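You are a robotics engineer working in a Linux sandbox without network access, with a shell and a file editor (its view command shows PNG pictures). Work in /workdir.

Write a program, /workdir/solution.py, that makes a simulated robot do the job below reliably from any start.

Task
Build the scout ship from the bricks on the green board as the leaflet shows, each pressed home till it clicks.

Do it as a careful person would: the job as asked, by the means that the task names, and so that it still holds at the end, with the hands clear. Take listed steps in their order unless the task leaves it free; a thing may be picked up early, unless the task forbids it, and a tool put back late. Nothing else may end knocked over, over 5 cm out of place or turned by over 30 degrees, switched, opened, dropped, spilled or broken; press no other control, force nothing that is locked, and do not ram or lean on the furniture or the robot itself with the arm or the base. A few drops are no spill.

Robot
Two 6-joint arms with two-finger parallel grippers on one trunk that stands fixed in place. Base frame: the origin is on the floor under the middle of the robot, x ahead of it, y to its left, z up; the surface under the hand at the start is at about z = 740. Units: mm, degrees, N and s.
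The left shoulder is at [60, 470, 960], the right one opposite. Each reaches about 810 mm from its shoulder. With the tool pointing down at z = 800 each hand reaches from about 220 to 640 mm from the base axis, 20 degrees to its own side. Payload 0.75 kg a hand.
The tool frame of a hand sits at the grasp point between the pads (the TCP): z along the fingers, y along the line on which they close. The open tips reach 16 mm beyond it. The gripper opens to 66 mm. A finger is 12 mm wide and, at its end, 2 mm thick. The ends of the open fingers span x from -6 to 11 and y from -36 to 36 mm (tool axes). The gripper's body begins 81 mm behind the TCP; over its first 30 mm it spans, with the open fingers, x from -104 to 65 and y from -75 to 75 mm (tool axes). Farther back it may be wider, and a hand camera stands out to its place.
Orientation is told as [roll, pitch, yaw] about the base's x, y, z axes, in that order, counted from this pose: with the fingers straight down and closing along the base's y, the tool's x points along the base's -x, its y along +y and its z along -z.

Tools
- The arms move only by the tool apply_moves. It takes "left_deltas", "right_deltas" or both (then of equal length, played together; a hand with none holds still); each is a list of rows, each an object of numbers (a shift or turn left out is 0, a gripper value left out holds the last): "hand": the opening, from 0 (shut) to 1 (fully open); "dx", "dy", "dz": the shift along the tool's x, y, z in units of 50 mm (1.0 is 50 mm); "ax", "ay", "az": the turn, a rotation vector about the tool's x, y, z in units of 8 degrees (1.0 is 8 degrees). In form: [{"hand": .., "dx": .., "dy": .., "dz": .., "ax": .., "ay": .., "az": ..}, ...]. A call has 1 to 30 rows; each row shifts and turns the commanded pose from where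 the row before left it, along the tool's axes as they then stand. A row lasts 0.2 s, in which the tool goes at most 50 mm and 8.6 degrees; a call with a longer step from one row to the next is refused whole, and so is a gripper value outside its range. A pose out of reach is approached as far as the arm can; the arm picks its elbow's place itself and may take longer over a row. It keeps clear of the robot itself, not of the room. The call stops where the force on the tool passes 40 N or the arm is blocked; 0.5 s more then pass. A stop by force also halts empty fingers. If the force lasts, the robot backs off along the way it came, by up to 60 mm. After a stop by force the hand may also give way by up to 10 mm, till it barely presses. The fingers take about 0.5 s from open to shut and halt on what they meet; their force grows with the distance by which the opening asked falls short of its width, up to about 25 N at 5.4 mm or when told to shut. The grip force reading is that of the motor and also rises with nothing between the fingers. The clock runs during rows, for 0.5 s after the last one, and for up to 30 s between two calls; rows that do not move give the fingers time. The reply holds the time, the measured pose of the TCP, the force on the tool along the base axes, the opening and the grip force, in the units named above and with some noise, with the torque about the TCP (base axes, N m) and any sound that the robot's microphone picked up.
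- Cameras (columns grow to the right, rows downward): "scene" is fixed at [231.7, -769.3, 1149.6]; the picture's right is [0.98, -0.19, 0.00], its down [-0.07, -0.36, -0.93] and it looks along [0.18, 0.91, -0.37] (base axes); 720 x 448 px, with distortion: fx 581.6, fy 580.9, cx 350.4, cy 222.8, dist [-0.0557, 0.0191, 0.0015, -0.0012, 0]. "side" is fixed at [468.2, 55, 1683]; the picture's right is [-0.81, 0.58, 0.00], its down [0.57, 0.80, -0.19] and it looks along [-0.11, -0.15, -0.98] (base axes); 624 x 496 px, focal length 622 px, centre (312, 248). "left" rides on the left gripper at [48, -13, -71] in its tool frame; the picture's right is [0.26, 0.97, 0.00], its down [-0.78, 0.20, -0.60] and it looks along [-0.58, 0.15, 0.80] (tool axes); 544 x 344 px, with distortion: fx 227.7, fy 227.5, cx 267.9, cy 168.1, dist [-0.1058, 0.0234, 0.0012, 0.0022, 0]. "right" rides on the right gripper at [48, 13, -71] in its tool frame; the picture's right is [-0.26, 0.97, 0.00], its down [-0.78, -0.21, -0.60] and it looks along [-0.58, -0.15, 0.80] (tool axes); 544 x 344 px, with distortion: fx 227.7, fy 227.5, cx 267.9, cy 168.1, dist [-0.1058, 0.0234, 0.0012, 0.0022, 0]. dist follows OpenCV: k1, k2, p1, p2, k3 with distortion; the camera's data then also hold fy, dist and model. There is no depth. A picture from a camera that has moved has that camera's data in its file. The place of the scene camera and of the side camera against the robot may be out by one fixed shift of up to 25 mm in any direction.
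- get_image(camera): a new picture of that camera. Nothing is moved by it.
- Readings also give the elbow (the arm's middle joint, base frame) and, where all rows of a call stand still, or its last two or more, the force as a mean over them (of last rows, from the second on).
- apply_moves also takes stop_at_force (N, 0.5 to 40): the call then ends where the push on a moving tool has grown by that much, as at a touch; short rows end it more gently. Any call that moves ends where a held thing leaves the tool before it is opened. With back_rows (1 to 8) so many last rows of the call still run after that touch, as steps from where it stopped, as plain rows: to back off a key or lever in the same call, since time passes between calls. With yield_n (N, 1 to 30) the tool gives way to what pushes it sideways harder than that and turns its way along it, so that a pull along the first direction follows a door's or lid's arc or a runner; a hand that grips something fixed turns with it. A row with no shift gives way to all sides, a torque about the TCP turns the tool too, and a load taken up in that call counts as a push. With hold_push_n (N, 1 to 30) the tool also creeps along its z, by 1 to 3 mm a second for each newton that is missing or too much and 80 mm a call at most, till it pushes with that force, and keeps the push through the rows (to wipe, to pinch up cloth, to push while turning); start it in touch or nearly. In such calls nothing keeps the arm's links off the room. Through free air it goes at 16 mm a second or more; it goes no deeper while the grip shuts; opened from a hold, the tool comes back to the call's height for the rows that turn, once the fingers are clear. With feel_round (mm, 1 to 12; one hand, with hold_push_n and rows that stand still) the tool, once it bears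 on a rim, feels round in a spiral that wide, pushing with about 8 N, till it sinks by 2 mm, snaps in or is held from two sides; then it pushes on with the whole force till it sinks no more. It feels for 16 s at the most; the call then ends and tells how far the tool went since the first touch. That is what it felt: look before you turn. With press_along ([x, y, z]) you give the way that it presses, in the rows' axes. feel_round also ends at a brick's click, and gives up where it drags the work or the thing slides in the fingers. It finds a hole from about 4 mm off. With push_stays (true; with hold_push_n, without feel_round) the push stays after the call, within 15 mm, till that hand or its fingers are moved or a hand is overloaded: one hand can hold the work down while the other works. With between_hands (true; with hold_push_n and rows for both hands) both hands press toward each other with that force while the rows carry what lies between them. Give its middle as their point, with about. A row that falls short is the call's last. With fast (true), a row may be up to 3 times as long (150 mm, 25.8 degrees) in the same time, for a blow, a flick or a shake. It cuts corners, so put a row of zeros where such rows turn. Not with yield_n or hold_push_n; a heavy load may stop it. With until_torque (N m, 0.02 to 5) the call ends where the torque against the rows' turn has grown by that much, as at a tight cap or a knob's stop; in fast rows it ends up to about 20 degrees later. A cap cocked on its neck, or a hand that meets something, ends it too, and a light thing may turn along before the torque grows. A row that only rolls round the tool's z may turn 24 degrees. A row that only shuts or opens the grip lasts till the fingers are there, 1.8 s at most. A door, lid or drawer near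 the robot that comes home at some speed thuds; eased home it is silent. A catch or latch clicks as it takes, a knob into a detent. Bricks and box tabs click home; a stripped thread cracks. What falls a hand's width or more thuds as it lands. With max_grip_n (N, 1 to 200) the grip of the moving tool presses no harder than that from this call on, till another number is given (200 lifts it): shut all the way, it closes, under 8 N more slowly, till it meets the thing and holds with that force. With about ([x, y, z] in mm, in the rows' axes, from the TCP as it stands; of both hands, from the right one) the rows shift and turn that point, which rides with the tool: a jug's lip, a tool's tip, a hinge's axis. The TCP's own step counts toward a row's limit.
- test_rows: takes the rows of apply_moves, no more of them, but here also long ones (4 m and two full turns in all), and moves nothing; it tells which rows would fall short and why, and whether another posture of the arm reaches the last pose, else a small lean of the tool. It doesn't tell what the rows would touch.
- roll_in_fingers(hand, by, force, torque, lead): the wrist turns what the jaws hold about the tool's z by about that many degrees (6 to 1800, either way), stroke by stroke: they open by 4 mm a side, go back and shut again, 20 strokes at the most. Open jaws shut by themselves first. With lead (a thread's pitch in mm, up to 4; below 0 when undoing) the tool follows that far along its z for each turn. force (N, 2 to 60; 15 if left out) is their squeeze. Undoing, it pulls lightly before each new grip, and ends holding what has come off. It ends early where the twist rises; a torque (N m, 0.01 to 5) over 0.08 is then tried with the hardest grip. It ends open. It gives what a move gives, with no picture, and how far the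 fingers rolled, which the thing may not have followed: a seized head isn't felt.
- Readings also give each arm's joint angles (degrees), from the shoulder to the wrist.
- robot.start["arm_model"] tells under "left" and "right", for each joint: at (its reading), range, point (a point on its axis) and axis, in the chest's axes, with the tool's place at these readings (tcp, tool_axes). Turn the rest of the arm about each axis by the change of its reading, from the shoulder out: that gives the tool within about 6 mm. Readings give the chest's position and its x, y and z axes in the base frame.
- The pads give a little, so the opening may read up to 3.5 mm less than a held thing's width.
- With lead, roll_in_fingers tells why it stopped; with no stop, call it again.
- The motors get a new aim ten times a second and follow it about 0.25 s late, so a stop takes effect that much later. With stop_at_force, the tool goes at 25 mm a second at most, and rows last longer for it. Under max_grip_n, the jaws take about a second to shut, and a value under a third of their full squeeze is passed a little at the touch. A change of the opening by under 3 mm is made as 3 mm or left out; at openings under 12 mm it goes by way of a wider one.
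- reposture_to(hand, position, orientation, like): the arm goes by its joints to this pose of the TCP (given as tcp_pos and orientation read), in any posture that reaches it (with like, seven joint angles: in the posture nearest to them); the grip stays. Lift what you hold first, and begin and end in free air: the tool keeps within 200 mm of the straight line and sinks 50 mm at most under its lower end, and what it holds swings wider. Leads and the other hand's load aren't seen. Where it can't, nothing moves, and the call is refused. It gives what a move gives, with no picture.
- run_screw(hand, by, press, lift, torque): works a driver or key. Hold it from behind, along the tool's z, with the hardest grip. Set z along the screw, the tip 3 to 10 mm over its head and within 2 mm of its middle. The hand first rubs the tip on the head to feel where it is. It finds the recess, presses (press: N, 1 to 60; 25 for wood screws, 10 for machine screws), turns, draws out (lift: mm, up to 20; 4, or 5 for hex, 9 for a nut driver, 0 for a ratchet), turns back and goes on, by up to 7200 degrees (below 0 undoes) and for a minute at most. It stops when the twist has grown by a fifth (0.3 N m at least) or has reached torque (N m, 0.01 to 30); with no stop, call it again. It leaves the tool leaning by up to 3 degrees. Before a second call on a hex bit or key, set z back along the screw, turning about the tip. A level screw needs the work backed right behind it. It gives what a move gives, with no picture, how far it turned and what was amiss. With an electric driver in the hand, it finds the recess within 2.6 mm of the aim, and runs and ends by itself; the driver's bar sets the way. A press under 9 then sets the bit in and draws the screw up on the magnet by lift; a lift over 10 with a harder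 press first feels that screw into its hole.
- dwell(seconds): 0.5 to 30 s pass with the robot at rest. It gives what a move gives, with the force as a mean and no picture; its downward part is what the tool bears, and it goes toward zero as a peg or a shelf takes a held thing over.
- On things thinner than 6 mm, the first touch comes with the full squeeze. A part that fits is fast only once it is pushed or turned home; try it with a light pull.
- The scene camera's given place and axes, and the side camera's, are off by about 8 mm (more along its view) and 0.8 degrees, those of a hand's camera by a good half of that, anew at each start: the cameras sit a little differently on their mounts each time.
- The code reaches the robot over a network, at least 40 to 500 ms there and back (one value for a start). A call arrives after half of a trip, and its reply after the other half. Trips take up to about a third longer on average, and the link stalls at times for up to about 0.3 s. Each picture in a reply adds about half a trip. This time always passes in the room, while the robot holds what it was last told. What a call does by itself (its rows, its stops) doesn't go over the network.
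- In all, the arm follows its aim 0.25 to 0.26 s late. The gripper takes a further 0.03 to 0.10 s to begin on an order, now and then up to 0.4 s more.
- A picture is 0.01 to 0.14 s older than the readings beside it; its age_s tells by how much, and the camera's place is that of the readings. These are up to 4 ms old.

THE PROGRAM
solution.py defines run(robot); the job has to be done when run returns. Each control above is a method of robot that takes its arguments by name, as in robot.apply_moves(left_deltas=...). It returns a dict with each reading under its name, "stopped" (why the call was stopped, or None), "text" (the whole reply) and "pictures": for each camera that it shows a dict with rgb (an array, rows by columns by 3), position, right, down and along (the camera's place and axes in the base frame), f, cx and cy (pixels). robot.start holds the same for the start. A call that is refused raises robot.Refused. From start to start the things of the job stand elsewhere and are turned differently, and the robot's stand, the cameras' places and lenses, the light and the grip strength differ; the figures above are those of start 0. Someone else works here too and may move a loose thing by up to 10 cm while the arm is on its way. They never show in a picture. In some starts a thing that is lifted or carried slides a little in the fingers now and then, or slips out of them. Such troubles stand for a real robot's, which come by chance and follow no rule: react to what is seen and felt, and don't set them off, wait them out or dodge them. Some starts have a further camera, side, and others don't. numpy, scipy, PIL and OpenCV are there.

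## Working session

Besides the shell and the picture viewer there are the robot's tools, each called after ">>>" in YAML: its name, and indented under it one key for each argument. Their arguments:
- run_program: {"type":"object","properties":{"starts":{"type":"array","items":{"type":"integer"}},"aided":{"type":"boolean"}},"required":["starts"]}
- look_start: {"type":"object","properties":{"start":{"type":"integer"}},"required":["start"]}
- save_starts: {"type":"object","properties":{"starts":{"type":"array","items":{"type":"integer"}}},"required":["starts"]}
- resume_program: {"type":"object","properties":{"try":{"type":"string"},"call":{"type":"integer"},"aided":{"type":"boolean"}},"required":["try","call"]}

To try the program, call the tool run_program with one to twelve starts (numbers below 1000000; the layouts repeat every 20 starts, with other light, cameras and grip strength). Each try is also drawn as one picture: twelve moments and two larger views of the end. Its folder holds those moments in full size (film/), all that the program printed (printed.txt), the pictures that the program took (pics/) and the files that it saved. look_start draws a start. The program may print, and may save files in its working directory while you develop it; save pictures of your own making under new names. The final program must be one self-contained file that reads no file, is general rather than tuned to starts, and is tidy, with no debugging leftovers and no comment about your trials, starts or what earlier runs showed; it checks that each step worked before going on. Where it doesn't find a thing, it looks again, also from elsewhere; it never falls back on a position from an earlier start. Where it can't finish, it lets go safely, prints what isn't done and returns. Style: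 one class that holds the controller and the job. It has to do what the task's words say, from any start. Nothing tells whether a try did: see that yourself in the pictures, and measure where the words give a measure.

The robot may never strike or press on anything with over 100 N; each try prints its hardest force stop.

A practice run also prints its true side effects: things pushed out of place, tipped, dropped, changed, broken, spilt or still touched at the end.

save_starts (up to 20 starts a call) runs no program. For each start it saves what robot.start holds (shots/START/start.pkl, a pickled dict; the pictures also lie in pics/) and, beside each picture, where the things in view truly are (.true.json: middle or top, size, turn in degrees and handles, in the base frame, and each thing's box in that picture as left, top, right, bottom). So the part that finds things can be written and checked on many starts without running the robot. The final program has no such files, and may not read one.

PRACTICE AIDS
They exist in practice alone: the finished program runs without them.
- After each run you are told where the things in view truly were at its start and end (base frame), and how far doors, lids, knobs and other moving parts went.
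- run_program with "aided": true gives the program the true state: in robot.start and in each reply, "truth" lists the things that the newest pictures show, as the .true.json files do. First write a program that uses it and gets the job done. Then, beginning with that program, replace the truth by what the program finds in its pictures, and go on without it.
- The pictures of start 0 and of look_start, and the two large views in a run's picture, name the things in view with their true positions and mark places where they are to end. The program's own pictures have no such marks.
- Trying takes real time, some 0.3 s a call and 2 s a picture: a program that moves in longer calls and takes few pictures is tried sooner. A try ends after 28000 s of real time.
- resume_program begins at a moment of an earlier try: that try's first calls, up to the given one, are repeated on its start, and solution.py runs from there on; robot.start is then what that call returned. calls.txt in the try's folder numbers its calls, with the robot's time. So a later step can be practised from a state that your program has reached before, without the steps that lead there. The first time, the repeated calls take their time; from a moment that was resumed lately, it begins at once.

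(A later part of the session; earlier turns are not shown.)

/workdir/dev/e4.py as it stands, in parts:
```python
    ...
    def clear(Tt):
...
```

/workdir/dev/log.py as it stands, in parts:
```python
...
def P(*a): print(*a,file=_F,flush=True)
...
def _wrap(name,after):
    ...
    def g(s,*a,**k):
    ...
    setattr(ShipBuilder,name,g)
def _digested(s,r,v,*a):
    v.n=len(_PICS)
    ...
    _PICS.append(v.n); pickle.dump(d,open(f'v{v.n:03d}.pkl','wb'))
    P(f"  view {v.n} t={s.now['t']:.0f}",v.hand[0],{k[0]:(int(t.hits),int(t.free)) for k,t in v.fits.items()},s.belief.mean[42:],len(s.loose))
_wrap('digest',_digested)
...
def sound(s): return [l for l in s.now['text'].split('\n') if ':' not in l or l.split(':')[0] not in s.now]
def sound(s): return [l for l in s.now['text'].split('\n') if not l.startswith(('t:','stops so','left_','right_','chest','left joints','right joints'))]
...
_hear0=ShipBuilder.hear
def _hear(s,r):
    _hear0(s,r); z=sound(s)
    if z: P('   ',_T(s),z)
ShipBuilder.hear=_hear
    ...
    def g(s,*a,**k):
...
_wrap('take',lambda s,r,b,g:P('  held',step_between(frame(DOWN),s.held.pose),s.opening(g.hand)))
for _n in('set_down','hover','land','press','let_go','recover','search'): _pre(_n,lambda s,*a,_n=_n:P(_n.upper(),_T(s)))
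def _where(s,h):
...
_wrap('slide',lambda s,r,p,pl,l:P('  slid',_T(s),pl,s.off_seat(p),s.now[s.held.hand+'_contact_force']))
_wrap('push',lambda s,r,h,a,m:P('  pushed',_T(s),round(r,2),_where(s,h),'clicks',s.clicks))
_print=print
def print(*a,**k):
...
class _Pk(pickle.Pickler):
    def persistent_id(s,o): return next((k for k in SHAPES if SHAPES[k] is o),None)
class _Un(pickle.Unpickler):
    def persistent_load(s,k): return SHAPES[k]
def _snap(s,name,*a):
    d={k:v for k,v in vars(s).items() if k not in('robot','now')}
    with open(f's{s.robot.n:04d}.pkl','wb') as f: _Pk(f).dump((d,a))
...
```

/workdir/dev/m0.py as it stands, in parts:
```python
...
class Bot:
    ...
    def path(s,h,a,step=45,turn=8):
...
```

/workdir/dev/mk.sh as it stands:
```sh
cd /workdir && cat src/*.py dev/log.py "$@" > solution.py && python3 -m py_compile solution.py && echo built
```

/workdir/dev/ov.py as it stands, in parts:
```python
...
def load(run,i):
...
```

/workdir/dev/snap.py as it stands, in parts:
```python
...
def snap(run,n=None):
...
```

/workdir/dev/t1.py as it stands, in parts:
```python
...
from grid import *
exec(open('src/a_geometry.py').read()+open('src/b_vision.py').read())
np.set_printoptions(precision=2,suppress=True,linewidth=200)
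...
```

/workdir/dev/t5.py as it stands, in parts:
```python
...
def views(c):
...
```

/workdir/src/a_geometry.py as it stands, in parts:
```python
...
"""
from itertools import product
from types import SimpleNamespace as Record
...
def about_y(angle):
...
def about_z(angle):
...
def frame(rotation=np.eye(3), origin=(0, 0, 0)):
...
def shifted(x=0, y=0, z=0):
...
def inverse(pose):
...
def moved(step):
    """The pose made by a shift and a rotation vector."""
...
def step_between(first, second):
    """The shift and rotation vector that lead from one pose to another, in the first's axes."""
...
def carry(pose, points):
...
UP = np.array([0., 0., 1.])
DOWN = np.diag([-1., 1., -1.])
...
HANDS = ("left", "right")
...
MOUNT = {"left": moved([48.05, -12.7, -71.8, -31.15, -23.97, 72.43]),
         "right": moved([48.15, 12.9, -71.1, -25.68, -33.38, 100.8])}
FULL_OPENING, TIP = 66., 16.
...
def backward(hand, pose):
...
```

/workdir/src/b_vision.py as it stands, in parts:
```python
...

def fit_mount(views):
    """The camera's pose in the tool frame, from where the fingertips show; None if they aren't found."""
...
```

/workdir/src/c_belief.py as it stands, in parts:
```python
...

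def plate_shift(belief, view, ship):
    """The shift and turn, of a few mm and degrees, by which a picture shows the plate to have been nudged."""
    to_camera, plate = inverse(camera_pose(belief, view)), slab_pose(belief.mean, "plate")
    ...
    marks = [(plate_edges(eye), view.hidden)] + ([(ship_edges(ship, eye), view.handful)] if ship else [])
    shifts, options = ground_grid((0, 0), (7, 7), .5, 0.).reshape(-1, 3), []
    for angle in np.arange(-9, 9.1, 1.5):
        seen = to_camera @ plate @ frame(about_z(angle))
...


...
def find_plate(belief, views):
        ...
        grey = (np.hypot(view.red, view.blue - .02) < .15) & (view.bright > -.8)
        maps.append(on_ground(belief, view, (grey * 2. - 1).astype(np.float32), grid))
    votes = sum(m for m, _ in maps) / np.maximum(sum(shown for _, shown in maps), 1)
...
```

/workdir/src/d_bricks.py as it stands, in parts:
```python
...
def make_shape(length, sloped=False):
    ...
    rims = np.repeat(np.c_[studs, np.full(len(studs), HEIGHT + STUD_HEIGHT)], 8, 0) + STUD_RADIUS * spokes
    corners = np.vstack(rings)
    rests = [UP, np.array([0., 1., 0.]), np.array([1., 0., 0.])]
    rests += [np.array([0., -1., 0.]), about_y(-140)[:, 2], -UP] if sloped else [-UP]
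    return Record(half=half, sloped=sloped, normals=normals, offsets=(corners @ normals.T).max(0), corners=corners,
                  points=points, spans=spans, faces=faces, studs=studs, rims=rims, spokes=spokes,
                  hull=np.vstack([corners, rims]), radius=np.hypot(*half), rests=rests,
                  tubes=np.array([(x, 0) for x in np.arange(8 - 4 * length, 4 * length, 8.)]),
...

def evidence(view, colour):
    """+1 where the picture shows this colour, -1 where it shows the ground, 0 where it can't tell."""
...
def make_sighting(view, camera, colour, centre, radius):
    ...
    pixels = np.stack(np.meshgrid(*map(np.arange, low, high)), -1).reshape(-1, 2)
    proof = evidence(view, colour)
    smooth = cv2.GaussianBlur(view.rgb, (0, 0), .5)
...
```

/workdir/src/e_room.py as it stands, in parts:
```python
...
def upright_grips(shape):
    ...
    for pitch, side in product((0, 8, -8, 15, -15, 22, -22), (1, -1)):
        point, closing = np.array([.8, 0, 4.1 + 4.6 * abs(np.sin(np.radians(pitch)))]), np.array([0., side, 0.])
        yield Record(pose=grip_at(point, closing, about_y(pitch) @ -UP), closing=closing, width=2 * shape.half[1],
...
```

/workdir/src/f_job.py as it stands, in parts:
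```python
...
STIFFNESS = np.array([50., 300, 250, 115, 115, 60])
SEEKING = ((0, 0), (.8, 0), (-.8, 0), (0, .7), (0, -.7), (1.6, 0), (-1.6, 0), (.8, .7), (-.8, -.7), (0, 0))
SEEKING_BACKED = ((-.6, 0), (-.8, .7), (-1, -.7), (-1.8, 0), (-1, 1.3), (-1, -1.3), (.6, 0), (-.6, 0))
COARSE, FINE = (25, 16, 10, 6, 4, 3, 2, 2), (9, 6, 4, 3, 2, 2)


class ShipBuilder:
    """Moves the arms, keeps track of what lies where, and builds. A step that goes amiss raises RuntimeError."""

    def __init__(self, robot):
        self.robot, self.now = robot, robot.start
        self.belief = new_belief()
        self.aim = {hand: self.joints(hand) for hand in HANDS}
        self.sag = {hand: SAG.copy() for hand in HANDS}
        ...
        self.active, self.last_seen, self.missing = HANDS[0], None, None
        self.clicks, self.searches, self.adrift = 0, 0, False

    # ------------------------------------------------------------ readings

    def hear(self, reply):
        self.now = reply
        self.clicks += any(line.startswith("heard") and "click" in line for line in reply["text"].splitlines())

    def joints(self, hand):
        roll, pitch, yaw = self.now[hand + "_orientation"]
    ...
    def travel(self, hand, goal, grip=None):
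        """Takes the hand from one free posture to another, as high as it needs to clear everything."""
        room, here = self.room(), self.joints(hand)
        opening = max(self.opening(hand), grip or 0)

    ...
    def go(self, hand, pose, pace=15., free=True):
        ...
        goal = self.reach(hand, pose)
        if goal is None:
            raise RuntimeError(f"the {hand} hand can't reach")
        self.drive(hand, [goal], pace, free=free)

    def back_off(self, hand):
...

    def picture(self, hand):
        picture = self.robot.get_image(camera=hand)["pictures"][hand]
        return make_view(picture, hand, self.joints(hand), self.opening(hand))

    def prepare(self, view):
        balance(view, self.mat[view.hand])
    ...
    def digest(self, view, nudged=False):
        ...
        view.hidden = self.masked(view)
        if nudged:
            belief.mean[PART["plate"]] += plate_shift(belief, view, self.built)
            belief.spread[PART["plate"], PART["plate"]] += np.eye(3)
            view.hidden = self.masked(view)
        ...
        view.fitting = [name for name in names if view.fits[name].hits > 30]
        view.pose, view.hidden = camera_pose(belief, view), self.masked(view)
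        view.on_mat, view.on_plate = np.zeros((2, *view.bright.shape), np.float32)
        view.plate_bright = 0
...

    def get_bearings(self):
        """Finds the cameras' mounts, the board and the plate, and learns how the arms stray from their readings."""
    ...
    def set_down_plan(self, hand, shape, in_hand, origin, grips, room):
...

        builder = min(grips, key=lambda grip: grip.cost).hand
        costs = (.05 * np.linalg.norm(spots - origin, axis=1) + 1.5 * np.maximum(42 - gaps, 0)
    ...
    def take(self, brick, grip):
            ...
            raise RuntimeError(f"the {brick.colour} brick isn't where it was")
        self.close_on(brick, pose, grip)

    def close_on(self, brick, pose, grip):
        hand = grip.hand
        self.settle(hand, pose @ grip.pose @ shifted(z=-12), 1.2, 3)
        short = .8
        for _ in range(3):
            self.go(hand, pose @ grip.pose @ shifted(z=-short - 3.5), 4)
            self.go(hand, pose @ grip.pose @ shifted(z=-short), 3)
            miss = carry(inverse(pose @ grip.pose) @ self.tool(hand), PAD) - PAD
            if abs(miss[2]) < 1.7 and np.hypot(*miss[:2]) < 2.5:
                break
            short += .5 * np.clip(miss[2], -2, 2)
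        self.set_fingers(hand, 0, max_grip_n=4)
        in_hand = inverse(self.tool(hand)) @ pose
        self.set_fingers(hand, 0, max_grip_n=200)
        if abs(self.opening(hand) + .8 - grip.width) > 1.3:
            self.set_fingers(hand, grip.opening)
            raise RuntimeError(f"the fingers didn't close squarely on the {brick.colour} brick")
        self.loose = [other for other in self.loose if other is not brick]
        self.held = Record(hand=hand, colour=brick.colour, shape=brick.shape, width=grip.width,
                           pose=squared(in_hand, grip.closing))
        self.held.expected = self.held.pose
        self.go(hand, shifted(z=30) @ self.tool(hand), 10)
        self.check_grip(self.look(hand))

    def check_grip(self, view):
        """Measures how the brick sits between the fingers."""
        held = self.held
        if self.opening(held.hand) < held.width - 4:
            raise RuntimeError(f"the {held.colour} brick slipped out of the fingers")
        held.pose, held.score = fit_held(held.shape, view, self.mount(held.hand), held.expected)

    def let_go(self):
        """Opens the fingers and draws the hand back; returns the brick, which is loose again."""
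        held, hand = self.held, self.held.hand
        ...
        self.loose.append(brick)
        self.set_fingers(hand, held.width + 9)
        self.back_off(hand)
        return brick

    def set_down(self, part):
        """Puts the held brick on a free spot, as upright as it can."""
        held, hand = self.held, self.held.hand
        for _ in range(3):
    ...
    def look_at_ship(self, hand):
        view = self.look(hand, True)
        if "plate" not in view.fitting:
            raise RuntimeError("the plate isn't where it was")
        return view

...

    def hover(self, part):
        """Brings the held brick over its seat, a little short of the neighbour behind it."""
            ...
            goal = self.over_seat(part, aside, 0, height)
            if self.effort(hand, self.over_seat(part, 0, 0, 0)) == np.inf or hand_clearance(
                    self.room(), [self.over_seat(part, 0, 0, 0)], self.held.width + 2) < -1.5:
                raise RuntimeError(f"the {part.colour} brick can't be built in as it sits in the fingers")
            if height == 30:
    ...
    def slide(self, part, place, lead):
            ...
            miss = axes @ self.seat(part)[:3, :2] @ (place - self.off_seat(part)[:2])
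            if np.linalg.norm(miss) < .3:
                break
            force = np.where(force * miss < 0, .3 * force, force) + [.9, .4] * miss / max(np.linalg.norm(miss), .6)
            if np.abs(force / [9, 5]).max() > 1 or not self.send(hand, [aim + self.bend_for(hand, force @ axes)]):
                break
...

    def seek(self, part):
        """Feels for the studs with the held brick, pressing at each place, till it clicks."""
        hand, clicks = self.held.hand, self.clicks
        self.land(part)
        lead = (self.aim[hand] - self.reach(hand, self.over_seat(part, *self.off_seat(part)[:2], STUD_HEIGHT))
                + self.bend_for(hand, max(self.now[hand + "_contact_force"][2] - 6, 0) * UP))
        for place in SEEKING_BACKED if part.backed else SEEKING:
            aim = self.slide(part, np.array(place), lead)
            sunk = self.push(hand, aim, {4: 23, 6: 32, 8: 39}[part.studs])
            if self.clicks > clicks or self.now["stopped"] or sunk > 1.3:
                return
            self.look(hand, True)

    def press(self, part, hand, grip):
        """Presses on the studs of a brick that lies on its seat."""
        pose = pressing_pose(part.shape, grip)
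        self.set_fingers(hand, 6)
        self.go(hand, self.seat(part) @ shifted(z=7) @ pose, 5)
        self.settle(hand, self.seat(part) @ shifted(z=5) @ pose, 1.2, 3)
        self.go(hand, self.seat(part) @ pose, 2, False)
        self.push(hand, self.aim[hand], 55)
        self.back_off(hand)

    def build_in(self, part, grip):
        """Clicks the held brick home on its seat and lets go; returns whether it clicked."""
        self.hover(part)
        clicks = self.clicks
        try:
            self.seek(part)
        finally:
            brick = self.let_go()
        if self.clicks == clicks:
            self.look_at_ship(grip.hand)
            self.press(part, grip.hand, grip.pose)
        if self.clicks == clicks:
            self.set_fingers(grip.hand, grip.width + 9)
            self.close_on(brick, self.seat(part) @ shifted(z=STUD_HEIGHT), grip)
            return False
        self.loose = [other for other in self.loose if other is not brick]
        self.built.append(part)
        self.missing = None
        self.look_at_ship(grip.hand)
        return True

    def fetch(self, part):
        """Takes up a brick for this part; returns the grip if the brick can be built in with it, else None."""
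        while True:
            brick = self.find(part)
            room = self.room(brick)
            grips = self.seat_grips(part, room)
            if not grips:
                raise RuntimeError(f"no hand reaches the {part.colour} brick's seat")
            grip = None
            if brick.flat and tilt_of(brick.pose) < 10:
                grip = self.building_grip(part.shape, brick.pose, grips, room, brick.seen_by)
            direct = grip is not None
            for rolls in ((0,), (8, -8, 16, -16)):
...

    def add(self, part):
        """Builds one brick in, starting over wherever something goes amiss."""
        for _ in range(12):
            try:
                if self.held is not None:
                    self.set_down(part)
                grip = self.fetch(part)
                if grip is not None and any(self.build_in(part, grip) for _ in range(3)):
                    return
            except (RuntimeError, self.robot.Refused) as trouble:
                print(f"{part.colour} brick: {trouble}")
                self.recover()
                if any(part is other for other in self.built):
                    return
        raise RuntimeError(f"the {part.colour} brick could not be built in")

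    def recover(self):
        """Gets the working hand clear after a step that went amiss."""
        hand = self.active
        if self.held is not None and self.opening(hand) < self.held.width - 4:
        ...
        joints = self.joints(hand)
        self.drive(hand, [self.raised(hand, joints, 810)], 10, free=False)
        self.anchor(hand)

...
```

```bash
cd /workdir && cat > dev/g1.py <<'E'
import sys; sys.path.insert(0,'dev')
from ov import *
fs=sorted(glob.glob('shots/*/start.pkl'),key=lambda f:int(f.split('/')[1])); print(len(fs))
class R: pass
for f in fs:
    r=R(); r.start=pickle.load(open(f,'rb')); s=ShipBuilder(r); out=[]; views=[]
    for h in HANDS:
        v=make_view(r.start['pictures'][h],h,s.joints(h),s.opening(h)); s.mat[h],share=mat_colour(v.rgb); balance(v,s.mat[h]); m=fit_mount([v]); out.append((round(share,3),m is not None))
        if m is not None: s.belief.mount[h]=m
        views.append(s.prepare(v))
    sc,pl=find_board(s.belief,views); print(f.split('/')[1],[(float(a),b) for a,b in out],round(sc,2),np.array(pl),[s.tool(h)[:3,3].round() for h in HANDS])
E
python3 dev/g1.py; grep -h "view [2-4] " runs/025_*/o.txt | head -4; python3 - <<'E'
import json,glob
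print(open(sorted(glob.glob('/workdir/runs/025_start5/pics/*.json'))[3]).read()[:300])
E
```

```text
20
0 [(0.128, True), (0.122, True)] 0.89 [ 430. -100.  -84.] [array([ 338.,  101., 1025.]), array([ 359., -212., 1037.])]
1 [(0.098, True), (0.112, True)] 1.06 [385. -95. -90.] [array([ 280.,   69., 1077.]), array([ 304., -179., 1068.])]
2 [(0.09, True), (0.088, True)] 0.79 [480. -35. -90.] [array([ 355.,  220., 1021.]), array([ 334., -111.,  992.])]
3 [(0.102, True), (0.089, True)] 0.93 [480. -15. -87.] [array([ 356.,  218., 1046.]), array([ 333., -117., 1011.])]
4 [(0.122, True), (0.139, True)] 1.01 [ 380. -115.  -90.] [array([ 336.,  109., 1033.]), array([ 319., -151., 1021.])]
5 [(0.094, True), (0.087, True)] 1.03 [435.  45. -87.] [array([ 384.,  315., 1061.]), array([ 283.,  -57., 1035.])]
6 [(0.115, True), (0.116, True)] 0.86 [415. -65. -96.] [array([ 337.,  106., 1045.]), array([ 316., -156., 1038.])]
7 [(0.108, True), (0.133, True)] 0.91 [ 375. -115.  -93.] [array([ 327.,  134., 1025.]), array([ 318., -152., 1061.])]
8 [(0.118, True), (0.144, True)] 0.9 [ 385. -115.  -84.] [array([ 337.,  106., 1049.]), array([ 324., -140., 1021.])]
9 [(0.119, True), (0.05, True)] 0.94 [500.  90. -87.] [array([ 391.,  283., 1006.]), array([ 285.,  -42., 1063.])]
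10 [(0.093, True), (0.166, True)] 0.92 [420. -65. -90.] [array([ 389.,  225., 1021.]), array([ 376., -178.,  983.])]
11 [(0.097, True), (0.126, True)] 0.88 [420. -55. -96.] [array([ 321.,  148., 1024.]), array([ 334., -111., 1011.])]
12 [(0.105, True), (0.079, True)] 0.96 [430.  15. -90.] [array([ 335.,  249., 1076.]), array([ 287.,  -22., 1051.])]
13 [(0.095, True), (0.115, True)] 0.91 [440. -10. -87.] [array([ 312.,  166., 1069.]), array([ 342.,  -86., 1039.])]
14 [(0.1, True), (0.039, True)] 0.51 [ 355. -230. -126.] [array([351.,  27., 994.]), array([ 441., -356., 1054.])]
15 [(0.09, True), (0.081, True)] 0.92 [480. -65. -87.] [array([ 402.,  221., 1007.]), array([ 331., -122., 1029.])]
16 [(0.081, True), (0.157, True)] 0.81 [380.  70. -90.] [array([ 411.,  353., 1038.]), array([349., -44., 994.])]
17 [(0.092, True), (0.077, True)] 1.08 [435.  -5. -90.] [array([ 411.,  282., 1016.]), array([ 280.,  -71., 1073.])]
18 [(0.089, True), (0.17, True)] 0.89 [395. -90. -87.] [array([ 281.,   67., 1078.]), array([ 376., -180.,  987.])]
19 [(0.124, True), (0.08, True)] 0.93 [425. -40. -90.] [array([ 350.,  227., 1031.]), array([ 280.,  -68., 1060.])]
  view 2 t=7 r {'b': (162, 167)} [ 424.2  -102.39  -88.5     0.      0.      0.  ] 0
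  view 3 t=12 r {'b': (116, 125)} [ 423.67 -103.43  -88.75    0.      0.      0.  ] 0
  view 4 t=13 r {'b': (54, 61), 'p': (111, 136)} [ 423.61 -102.78  -88.8   355.01 -105.59   83.03] 5
  view 2 t=9 r {'b': (170, 170)} [ 377.18 -102.64  -88.6     0.      0.      0.  ] 0
{"position": [23.3, 68.0, 1624.1], "right": [0.2197, -0.9756, 0.0], "down": [-0.9084, -0.2046, -0.3646], "along": [0.3557, 0.0801, -0.9312], "f": 581.3, "cx": 312.0, "cy": 248.0, "age_s": 0.1}
```

```bash
cd /workdir && cat > dev/ed.py <<'E'
import re
A,B,C,D,E_,F=['/workdir/src/'+n for n in('a_geometry.py','b_vision.py','c_belief.py','d_bricks.py','e_room.py','f_job.py')]
L='/workdir/dev/log.py'
def sub(path, old, new):
    s=open(path).read(); assert s.count(old)==1,(path,old[:70],s.count(old)); open(path,'w').write(s.replace(old,new))
def method(name, new, path=F):
    """replace a whole method / function"""
    s=open(path).read()
    m=re.search(r'^( *)def '+name+r'\(',s,re.M); assert m,name
    ind=m[1]; n=re.search(r'\n\n(?:\n(?=\S)|(?= {0,%d}\S))'%len(ind),s[m.start():])
    end=m.start()+n.start()+1 if n else len(s)
    open(path,'w').write(s[:m.start()]+new.lstrip('\n')+s[end:])
E
python3 - <<'E'
import sys; sys.path.insert(0,'/workdir/dev')
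from ed import *
method('get_bearings','''
    def locate_board(self):
        """Finds the cameras' mounts and the board from high above, looking from elsewhere till all is found."""
        views = []
        for x, y in ((280, 130), (330, 260), (370, 40), (250, 20)):
            for hand, side in zip(HANDS, (1, -1)):
                self.use(hand)
                self.travel(hand, backward(hand, frame(DOWN, (x, side * y, 1030))), FULL_OPENING)
                view = self.picture(hand)
                mat, share = mat_colour(view.rgb)
                balance(view, mat)
                mount = fit_mount(view) if share > .03 else None
                if mount is not None:
                    self.mat[hand], self.belief.mount[hand] = mat, mount
                    views.append(self.prepare(view))
            if len(self.mat) == len(HANDS):
                score, place = find_board(self.belief, views)
                set_slab(self.belief, "board", place, (15, 15, 4))
                if score > .65 and any(["board" in self.digest(view).fitting for view in views]):
                    return
        raise RuntimeError("the green board wasn't found")

    def locate_plate(self):
        """Finds the plate on the board, anew if it has been moved, and turned the way that its ship shows."""
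        former = self.belief.mean[PART["plate"]][2]
        for x, y in ((0, -40), (-110, -20), (110, -20), (0, 30), (0, -110)):
            self.belief.known.discard("plate")
            target, views = carry(self.slab("board"), np.array([x, y, 0])), []
            for _ in range(2):
                views.append(self.look_at(self.nearer_hand(target), target, 150, views))
            score, (x, y, heading) = find_plate(self.belief, views)
            if score < .35:
                continue
            for half_turns in np.round((former - heading) / 180) + np.arange(2 if self.built else 1):
                set_slab(self.belief, "plate", (x, y, heading + 180 * half_turns), (8, 8, 5))
                view = self.look_at(self.active, self.slab("plate")[:3, 3], 90, nudged=True)
                if "plate" in view.fitting and (not self.built or self.showing(view, self.built) > .5):
                    self.plate_lost = False
                    return
        raise RuntimeError("the plate wasn't found")

    def get_bearings(self):
        """Finds the board and the plate, and learns how the arms stray from their readings."""
        for hand in HANDS:
            self.anchor(hand)
        self.locate_board()
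        self.locate_plate()
        self.last_seen = self.slab("plate")[:3, 3]
        for hand in (self.active, HANDS[self.active == "left"]):
            views = []
            for _ in range(3):
                views.append(self.look_at(hand, self.slab("plate")[:3, 3], 90, views))

    def showing(self, view, parts):
        """The share of these parts' visible tops and slopes that has the right colour in a picture."""
        plate, shares = inverse(view.pose) @ self.slab("plate"), []
        for part in parts:
            points = carry(part.seat, part.shape.skin)
            pixels = project(view, carry(plate, points))[None]
            free = unblocked(points, inverse(plate)[:3, 3], self.built) & (sample(view.handful, pixels, 1)[0] < .1)
            shares += list(sample(evidence(view, part.colour, 0), pixels)[0][free] > 0)
        return np.mean(shares) if len(shares) > 5 else 0
''')
method('look_at','''
    def look_at(self, hand, target, height, unlike=(), nudged=False):
        self.use(hand)
        self.travel(hand, self.viewpoint(hand, target, height, unlike), None if self.held else FULL_OPENING)
        return self.look(hand, nudged)
''')
sub(B,'''def fit_mount(views):''','''def fit_mount(view):''')
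s=open(B).read(); i=s.index('def fit_mount')
open(B,'w').write(s[:i]+'''def fit_mount(view):
    """The camera's pose in the tool frame, from where the fingertips show; None if they aren't found."""
    nominal, edges = MOUNT[view.hand], finger_edges(view.opening)
    shade = cv2.GaussianBlur(np.clip(view.bright, -1.1, -.2), (0, 0), 1.5)
    shifts = np.stack(np.meshgrid(*[np.arange(-45., 46., 1.5)] * 2), -1).reshape(-1, 1, 2)
    guesses = []
    for depth in range(-20, 21, 4):
        pixels, normals = edge_pixels(view, inverse(nominal @ shifted(z=depth)), edges)
        score = (sample(shade, shifts + pixels + 2.5 * normals) - sample(shade, shifts + pixels - 2.5 * normals)).sum(1)
        slide = -shifts[score.argmax(), 0] * (90 - depth) / view.focal
        guesses.append((score.max(), nominal @ shifted(*slide, depth)))
    mount = max(guesses, key=lambda guess: guess[0])[1]
    prior = np.diag(np.repeat([8., .4], 3) ** -2.)
    for reach in (8, 6, 4, 3, 2, 2, 2):
        terms = edge_terms(view, -view.rgb.mean(-1), inverse(mount), edges, reach, 10, np.zeros_like(view.bright))
        off = step_between(np.eye(4), mount @ inverse(nominal))
        mount = inverse(moved(np.linalg.solve(terms.matrix + prior, terms.vector + prior @ off))) @ mount
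    return mount if terms.hits > .5 * terms.free else None
''')
# evidence with an explicit mask; skin points
method('evidence','''
def evidence(view, colour, hidden):
    """+1 where the picture shows this colour, -1 where it shows the ground, 0 where it can't tell."""
    own = colour_score(view, colour)
    if colour == "black":
        own = np.maximum(own, colour_score(view, "sheen"))
    against = np.maximum(colour_score(view, "ground"), .15)
    return (np.where(own > -1, np.maximum(own, 0) + np.minimum(own, 0) * against, -against)
            * (1 - hidden)).astype(np.float32)
''',D)
sub(D,'proof = evidence(view, colour)','proof = evidence(view, colour, view.hidden)')
sub(D,'''    corners = np.vstack(rings)
''','''    corners = np.vstack(rings)
    skin = np.array([(x, y, np.interp(x, *profile[:1:-1].T)) for x in np.arange(2 - 4 * length, 4 * length, 2)
                     for y in range(-6, 7, 2)])
''')
sub(D,'hull=np.vstack([corners, rims]), radius','hull=np.vstack([corners, rims]), skin=skin, radius')
# plate votes
sub(C,'''        maps.append(on_ground(belief, view, (grey * 2. - 1).astype(np.float32), grid))''',
'''        vivid = np.hypot(view.red, view.blue) > .65
        maps.append(on_ground(belief, view, np.select([grey, vivid], [1, 0], -1).astype(np.float32), grid))''')
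sub(C,'''def plate_shift(belief, view, ship):
    """The shift and turn, of a few mm and degrees, by which a picture shows the plate to have been nudged."""''',
'''def plate_shift(belief, view, ship):
    """The small shift and turn by which a picture shows the plate to have been nudged."""''')
sub(C,'''    shifts, options = ground_grid((0, 0), (7, 7), .5, 0.).reshape(-1, 3), []
''','''    shifts = np.vstack([ground_grid((0, 0), (half, half), cell, 0.).reshape(-1, 3) for half, cell in ((4, .5), (15, 1))])
    options = []
''')
sub(F,'''        if nudged:
            belief.mean[PART["plate"]] += plate_shift(belief, view, self.built)
''','''        unmoved = belief.mean[PART["plate"]].copy()
        if nudged:
            belief.mean[PART["plate"]] += plate_shift(belief, view, self.built)
''')
sub(F,'''        view.pose, view.hidden = camera_pose(belief, view), self.masked(view)
''','''        if nudged and "plate" not in view.fitting:
            belief.mean[PART["plate"]] = unmoved
        view.pose, view.hidden = camera_pose(belief, view), self.masked(view)
''')
sub(F,'''        if "plate" not in view.fitting:
            raise RuntimeError("the plate isn't where it was")''','''        if "plate" not in view.fitting:
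            self.plate_lost = True
            raise RuntimeError("the plate isn't where it was")''')
sub(F,'''        self.clicks, self.searches, self.adrift = 0, 0, False
''','''        self.clicks, self.searches, self.adrift, self.plate_lost = 0, 0, False, False
''')
method('hear','''
    def hear(self, reply):
        self.now = {**self.now, **reply}
        self.clicks += any(line.startswith("heard") and "click" in line for line in reply["text"].splitlines())
''')
method('picture','''
    def picture(self, hand):
        self.hear(self.robot.get_image(camera=hand))
        return make_view(self.now["pictures"][hand], hand, self.joints(hand), self.opening(hand))
''')
sub(F,'''        room, here = self.room(), self.joints(hand)
        opening = max(''','''        if goal is None:
            raise RuntimeError(f"the {hand} hand can't reach")
        room, here = self.room(), self.joints(hand)
        opening = max(''')
# grasp
sub(E_,'np.array([.8, 0, 4.1 + 4.6 * abs','np.array([.8, 0, 4.6 + 4.6 * abs')
method('close_on','''
    def close_on(self, brick, pose, grip):
        """Shuts the fingers on a brick that lies at this pose, once they are at the right depth, and lifts it."""
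        hand, goal, short = grip.hand, pose @ grip.pose, 1.3
        self.settle(hand, goal @ shifted(z=-12), 1.2, 3)
        for retries in range(4, -1, -1):
            self.go(hand, goal @ shifted(z=-short - 3.5), 4)
            self.go(hand, goal @ shifted(z=-short), 3)
            for gripping in (False, True):
                if gripping:
                    self.set_fingers(hand, 0, max_grip_n=4)
                miss = carry(inverse(goal) @ self.tool(hand), PAD) - PAD
                amiss = retries and not (-1.8 < miss[2] < 1.2 and np.hypot(*miss[:2]) < 2.5 + gripping)
                if amiss:
                    break
            if not amiss:
                break
            if gripping:
                self.set_fingers(hand, grip.opening)
            short += .6 * np.clip(miss[2], -2.5, 2.5)
        in_hand = inverse(self.tool(hand)) @ pose
        self.set_fingers(hand, 0, max_grip_n=200)
        if abs(self.opening(hand) + .8 - grip.width) > 1.3:
            self.set_fingers(hand, grip.opening)
            raise RuntimeError(f"the fingers didn't close squarely on the {brick.colour} brick")
        self.loose = [other for other in self.loose if other is not brick]
        self.held = Record(hand=hand, colour=brick.colour, shape=brick.shape, width=grip.width,
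                           pose=squared(in_hand, grip.closing))
        self.held.expected = self.held.pose
        self.go(hand, shifted(z=30) @ self.tool(hand), 10)
        self.check_grip(self.look(hand))
''')
sub(F,'''        self.set_fingers(hand, held.width + 9)
        self.back_off(hand)
''','''        self.set_fingers(hand, held.width + 9)
        pads = self.tool(hand) @ shifted(*PAD)
        for rock in (7, -7) * 5:
            if self.opening(hand) < held.width + 3:
                self.go(hand, shifted(z=5) @ pads @ frame(about_y(rock)) @ shifted(*-PAD), 3, False)
        self.back_off(hand)
''')
sub(F,'''        """Opens the fingers and draws the hand back; returns the brick, which is loose again."""''',
'''        """Opens the fingers, rocks them free if studs block them, and draws back; returns the loose brick."""''')
# seek
sub(F,'''    def hover(self, part):''','''    def tips_over_studs(self, part):
        """How far the fingertips are above the studs round this seat."""
        tips = finger_points(0, 1, (0,))
        return carry(inverse(self.seat(part)) @ self.tool(self.held.hand), tips)[:, 2].min() - STUD_HEIGHT

    def hover(self, part):''')
sub(F,'''            if self.effort(hand, self.over_seat(part, 0, 0, 0)) == np.inf or hand_clearance(
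                    self.room(), [self.over_seat(part, 0, 0, 0)], self.held.width + 2) < -1.5:
''','''            home = self.over_seat(part, 0, 0, 0)
            if (self.effort(hand, home) == np.inf or hand_clearance(self.room(), [home], self.held.width + 2) < -1.5
                    or self.tips_over_studs(part, home) < .8):
''')
method('tips_over_studs','''
    def tips_over_studs(self, part, tool):
        """How far the fingertips of a tool at this pose are above the studs round a seat."""
        return carry(inverse(self.seat(part)) @ tool, finger_points(0, 1, (0,)))[:, 2].min() - STUD_HEIGHT
''')
sub(F,'''            if np.linalg.norm(miss) < .3:
                break
''','''            if not .3 < np.linalg.norm(miss) < 6 or self.off_seat(part)[2] < .9:
                break
''')
sub(F,'np.abs(force / [9, 5]).max()','np.abs(force / [9, 4]).max()')
method('push','''
    def push(self, hand, aim, most, room):
        """Bears straight down from this aim, harder and harder, and eases off.

        It ends at a click, at so many N, or when the fingertips have used up their room; returns how far they sank.
        """
        clicks, level, force = self.clicks, carry(self.tool(hand), PAD)[2], 10
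        for _ in range(11):
            if not self.send(hand, [aim + self.bend_for(hand, -share * force * UP) for share in (.9, 1, 1)]):
                return np.inf
            sunk, load = level - carry(self.tool(hand), PAD)[2], self.now[hand + "_contact_force"][2]
            if self.clicks > clicks or load > most - 1.5 or sunk > room:
                break
            force += min(most - load, 7 if load < 17 else 4 if load < 35 else 20)
        self.send(hand, [aim + self.bend_for(hand, -.4 * force * UP), aim])
        return sunk
''')
method('seek','''
    def seek(self, part):
        """Feels for the studs with the held brick, pressing at a few places, till it clicks or sinks."""
        hand, clicks = self.held.hand, self.clicks
        self.land(part)
        lead = (self.aim[hand] - self.reach(hand, self.over_seat(part, *self.off_seat(part)[:2], STUD_HEIGHT))
                + self.bend_for(hand, max(self.now[hand + "_contact_force"][2] - 6, 0) * UP))
        for place in islice(part.places, 3):
            for _ in range(3):
                aim = self.slide(part, np.array(place), lead)
                if np.linalg.norm(self.off_seat(part)[:2]) < 2.5:
                    break
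                self.look_at_ship(hand)
            if np.linalg.norm(self.off_seat(part)[:2]) > 3:
                raise RuntimeError(f"the {part.colour} brick doesn't get over its seat")
            room = min(self.tips_over_studs(part, self.tool(hand)) - 1, 3.2)
            if self.push(hand, aim, PRESSING[part.studs], room) > min(room, 2) or self.clicks > clicks:
                return
            self.look_at_ship(hand)
''')
sub(F,'self.push(hand, self.aim[hand], 55)','self.push(hand, self.aim[hand], 55, 3.5)')
sub(F,'''COARSE, FINE =''','''PRESSING = {4: 30, 6: 35, 8: 39}
COARSE, FINE =''')
sub(F,'''SEEKING = ((0, 0), (.8, 0), (-.8, 0), (0, .7), (0, -.7), (1.6, 0), (-1.6, 0), (.8, .7), (-.8, -.7), (0, 0))
SEEKING_BACKED = ((-.6, 0), (-.8, .7), (-1, -.7), (-1.8, 0), (-1, 1.3), (-1, -1.3), (.6, 0), (-.6, 0))
''','''SEEKING = ((0, 0), (.7, .6), (-.7, -.6), (0, 0), (-.8, .7), (.8, -.7), (0, 0), (1.4, 0), (-1.4, 0))
SEEKING_BACKED = ((-.6, 0), (-.8, .7), (-.8, -.7), (-.6, 0), (-1.6, 0), (.5, 0), (-.3, 0), (-.8, -1.3), (-.8, 1.3))
''')
sub(A,'from itertools import product','from itertools import cycle, islice, product')
method('build_in','''
    def build_in(self, part, grip):
        """Clicks the held brick home on its seat and lets go; returns False if it holds the brick again instead."""
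        self.hover(part)
        clicks = self.clicks
        try:
            self.seek(part)
        except RuntimeError as trouble:
            print(f"{part.colour} brick: {trouble}")
        astray = self.off_seat(part) * [1, 1, 0]
        brick = self.let_go()
        if self.clicks == clicks and np.linalg.norm(astray) < 3:
            self.look_at_ship(grip.hand)
            self.press(part, grip.hand, grip.pose)
        if self.clicks == clicks:
            self.set_fingers(grip.hand, grip.width + 9)
            self.look_at_ship(grip.hand)
            self.close_on(brick, self.seat(part) @ shifted(*astray + STUD_HEIGHT * UP), grip)
            return False
        self.loose = [other for other in self.loose if other is not brick]
        self.built.append(part)
        self.missing = None
        return True

    def check_seated(self, part):
        """Makes sure by a picture that the brick that has clicked sits on its seat."""
        views = [self.look_at_ship(self.active)]
        while self.showing(views[-1], [part]) < .5:
            if len(views) > 3:
                self.built.pop()
                raise RuntimeError("it isn't on its seat")
            views.append(self.look_at(self.active, self.seat(part)[:3, 3], 60, views, True))
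''')
sub(F,'''            if not grips:
                raise RuntimeError(f"no hand''','''            if not grips:
                for other in self.loose:
                    if other is not brick and self.on_plate(other.centre):
                        self.inspect(other, self.nearer_hand(other.centre))
                raise RuntimeError(f"no hand''')
method('add','''
    def add(self, part):
        """Builds one brick in, starting over wherever something goes amiss."""
        for _ in range(12):
            try:
                if self.plate_lost:
                    self.locate_plate()
                if self.held is not None:
                    self.set_down(part)
                if not any(part is other for other in self.built):
                    grip = self.fetch(part)
                    if grip is None or not any(self.build_in(part, grip) for _ in range(3)):
                        continue
                return self.check_seated(part)
            except self.troubles as trouble:
                print(f"{part.colour} brick: {trouble}")
                self.recover()
        raise RuntimeError(f"the {part.colour} brick could not be built in")
''')
sub(F,'''        self.belief = new_belief()
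''','''        self.troubles = (RuntimeError, ValueError, robot.Refused)
        self.belief = new_belief()
''')
sub(F,'''        self.drive(hand, [self.raised(hand, joints, 810)], 10, free=False)
''','''        self.send(hand, [joints - self.sag[hand], self.raised(hand, joints, 815) - self.sag[hand]])
''')
sub(F,'''builder = min(grips, key=lambda grip: grip.cost).hand''','''builder = min(grips, key=lambda grip: grip.cost).hand if grips else hand''')
method('build','''
    def finish(self, part):
        """Puts down what is still held and takes the hands clear."""
        for _ in range(4):
            try:
                if self.held is not None:
                    self.set_down(part)
                for hand in HANDS:
                    self.park(hand)
                return
            except self.troubles as trouble:
                print(trouble)
                self.recover()

    def build(self):
        parts = [make_part(number) for number in range(len(STEPS))]
        try:
            self.get_bearings()
            self.survey()
            for part in parts:
                self.add(part)
        except self.troubles as trouble:
            print(trouble)
        self.finish(parts[min(len(self.built), len(parts) - 1)])
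        left_out = ", ".join(part.colour for part in parts[len(self.built):])
        print(f"Not done: these bricks are not built in: {left_out}." if left_out else "The scout ship is built.")
''')
sub(F,'''

class ShipBuilder:''','''

def make_part(number):
    """A step of the leaflet; its brick is backed if it lies against an earlier one of its layer."""
    colour, kind, x, y, layer, heading = STEPS[number]
    backed = any(earlier[4] == layer for earlier in STEPS[:number])
    return Record(colour=colour, shape=SHAPES[kind], seat=frame(about_z(heading), (x, y, layer * HEIGHT)), backed=backed,
                  studs=2 * round(SHAPES[kind].half[0] / 4), places=cycle(SEEKING_BACKED if backed else SEEKING))


class ShipBuilder:''')
# logging
sub(L,"_wrap('push',lambda s,r,h,a,m:","_wrap('push',lambda s,r,h,a,m,o:")
sub(L,"_hear0(s,r); z=sound(s)","_hear0(s,r); z=sound(s)\n    if 'pictures' in r and r['pictures'] and len(_PICS)>1: z=[l for l in z if 'heard' in l]")
sub(L,"for _n in('set_down',","_wrap('showing',lambda s,r,v,p:P('  showing',v.n,round(r,2)))\n_wrap('set_fingers',lambda s,r,h,w,**k:P('    fingers',round(w),s.opening(h),'z',round(carry(s.tool(h),PAD)[2],2)))\n_pre('close_on',lambda s,b,p,g:P('    close goal z',round(carry(p@g.pose,PAD)[2],2)))\nfor _n in('locate_plate','set_down',")
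sub(L,"def _digested(s,r,v,*a):","def _digested(s,r,v,*a,**k):")
sub(L,"for k,t in v.fits.items()}","for k,t in getattr(v,'fits',{}).items()}")
sub(L,"    d={k:v for k,v in vars(s).items() if k not in('robot','now')}","    d={k:v for k,v in vars(s).items() if k not in('robot','now','troubles')}")
sub(L,"    def persistent_id(s,o): return next((k for k in SHAPES if SHAPES[k] is o),None)","    def persistent_id(s,o): return 'cycle' if isinstance(o,cycle) else next((k for k in SHAPES if SHAPES[k] is o),None)")
sub(L,"    def persistent_load(s,k): return SHAPES[k]","    def persistent_load(s,k): return cycle(SEEKING) if k=='cycle' else SHAPES[k]")
sub('/workdir/dev/snap.py',"return SHAPES[k]","return cycle(SEEKING) if k=='cycle' else SHAPES[k]")
E
dev/mk.sh; grep -n "    def \|^def " src/f_job.py | awk -F'def ' '{print $2}' | cut -d'(' -f1 | tr '\n' ' '; python3 -m pyflakes solution.py 2>&1 | head
```

```text
built
make_part __init__ hear joints tool opening reach slab on_plate room send drive anchor raised travel leeway park use go back_off settle bend_for set_fingers picture prepare mount look digest masked note_bricks viewpoint look_at nearer_hand locate_board locate_plate get_bearings showing survey sightings fit inspect search find effort picking seat_grips building_grip set_down_plan span righting_grip take close_on check_grip let_go set_down seat look_at_ship over_seat off_seat tips_over_studs hover land slide push seek press build_in check_seated fetch add recover finish build run 
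python3.13: No module named pyflakes
```

```bash
cd /workdir && cat > dev/sh.py <<'E'
"""showing() for the newest part in the first view after each click"""
import sys; sys.path.insert(0,'dev')
from ov import *
for run in sys.argv[1:]:
  for d in sorted(glob.glob('runs/'+run)):
    last=0; out=[]
    for f in sorted(glob.glob(d+'/v*.pkl')):
        b=pickle.load(open(f,'rb'))['built']
        if b>last:
            last=b; v=load(d[5:],f[-7:-4]); v.handful=v.fingers
            s=ShipBuilder.__new__(ShipBuilder); s.belief=Record(mean=v.mean); s.built=parts()[:b]
            out.append(f"{f[-7:-4]}:{s.showing(v,s.built[-1:]):.2f}/{s.showing(v,s.built):.2f}")
    print(d[5:],*out)
E
python3 dev/sh.py '025_*' '024_*'; python3 - <<'E'
import sys; sys.path.insert(0,'/workdir/dev')
import os; os.chdir('/workdir')
from ov import *
print(SHAPES['slope'].skin[::7]); print(SHAPES['2x3'].skin[::7,:].T)
E
```

```text
025_start0 025:1.00/1.00 037:1.00/1.00 044:1.00/1.00 059:1.00/1.00 067:1.00/1.00 079:1.00/0.98 091:1.00/1.00 109:1.00/0.95
025_start18 020:1.00/1.00 029:1.00/1.00 039:1.00/1.00 046:1.00/1.00 055:1.00/0.98 062:1.00/1.00 069:0.71/0.94 076:1.00/0.90
025_start5 021:1.00/1.00 028:0.92/0.97 037:1.00/1.00 048:1.00/0.98 055:1.00/1.00 065:1.00/0.84 077:0.96/0.98 084:1.00/0.62
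025_start7 021:0.98/0.98 028:1.00/1.00 035:0.80/0.94 042:1.00/0.88
024_start0 019:1.00/1.00 032:1.00/1.00 040:1.00/1.00 047:1.00/1.00
024_start18 024:1.00/1.00 031:1.00/0.99 039:1.00/1.00
[[-6.  -6.   9.6]
 [-4.  -6.   9.6]
 [-2.  -6.   9.6]
 [ 0.  -6.   9.6]
 [ 2.  -6.   7.6]
 [ 4.  -6.   5.6]
 [ 6.  -6.   3.6]]
[[-10.   -8.   -6.   -4.   -2.    0.    2.    4.    6.    8.   10. ]
 [ -6.   -6.   -6.   -6.   -6.   -6.   -6.   -6.   -6.   -6.   -6. ]
 [  9.6   9.6   9.6   9.6   9.6   9.6   9.6   9.6   9.6   9.6   9.6]]
```

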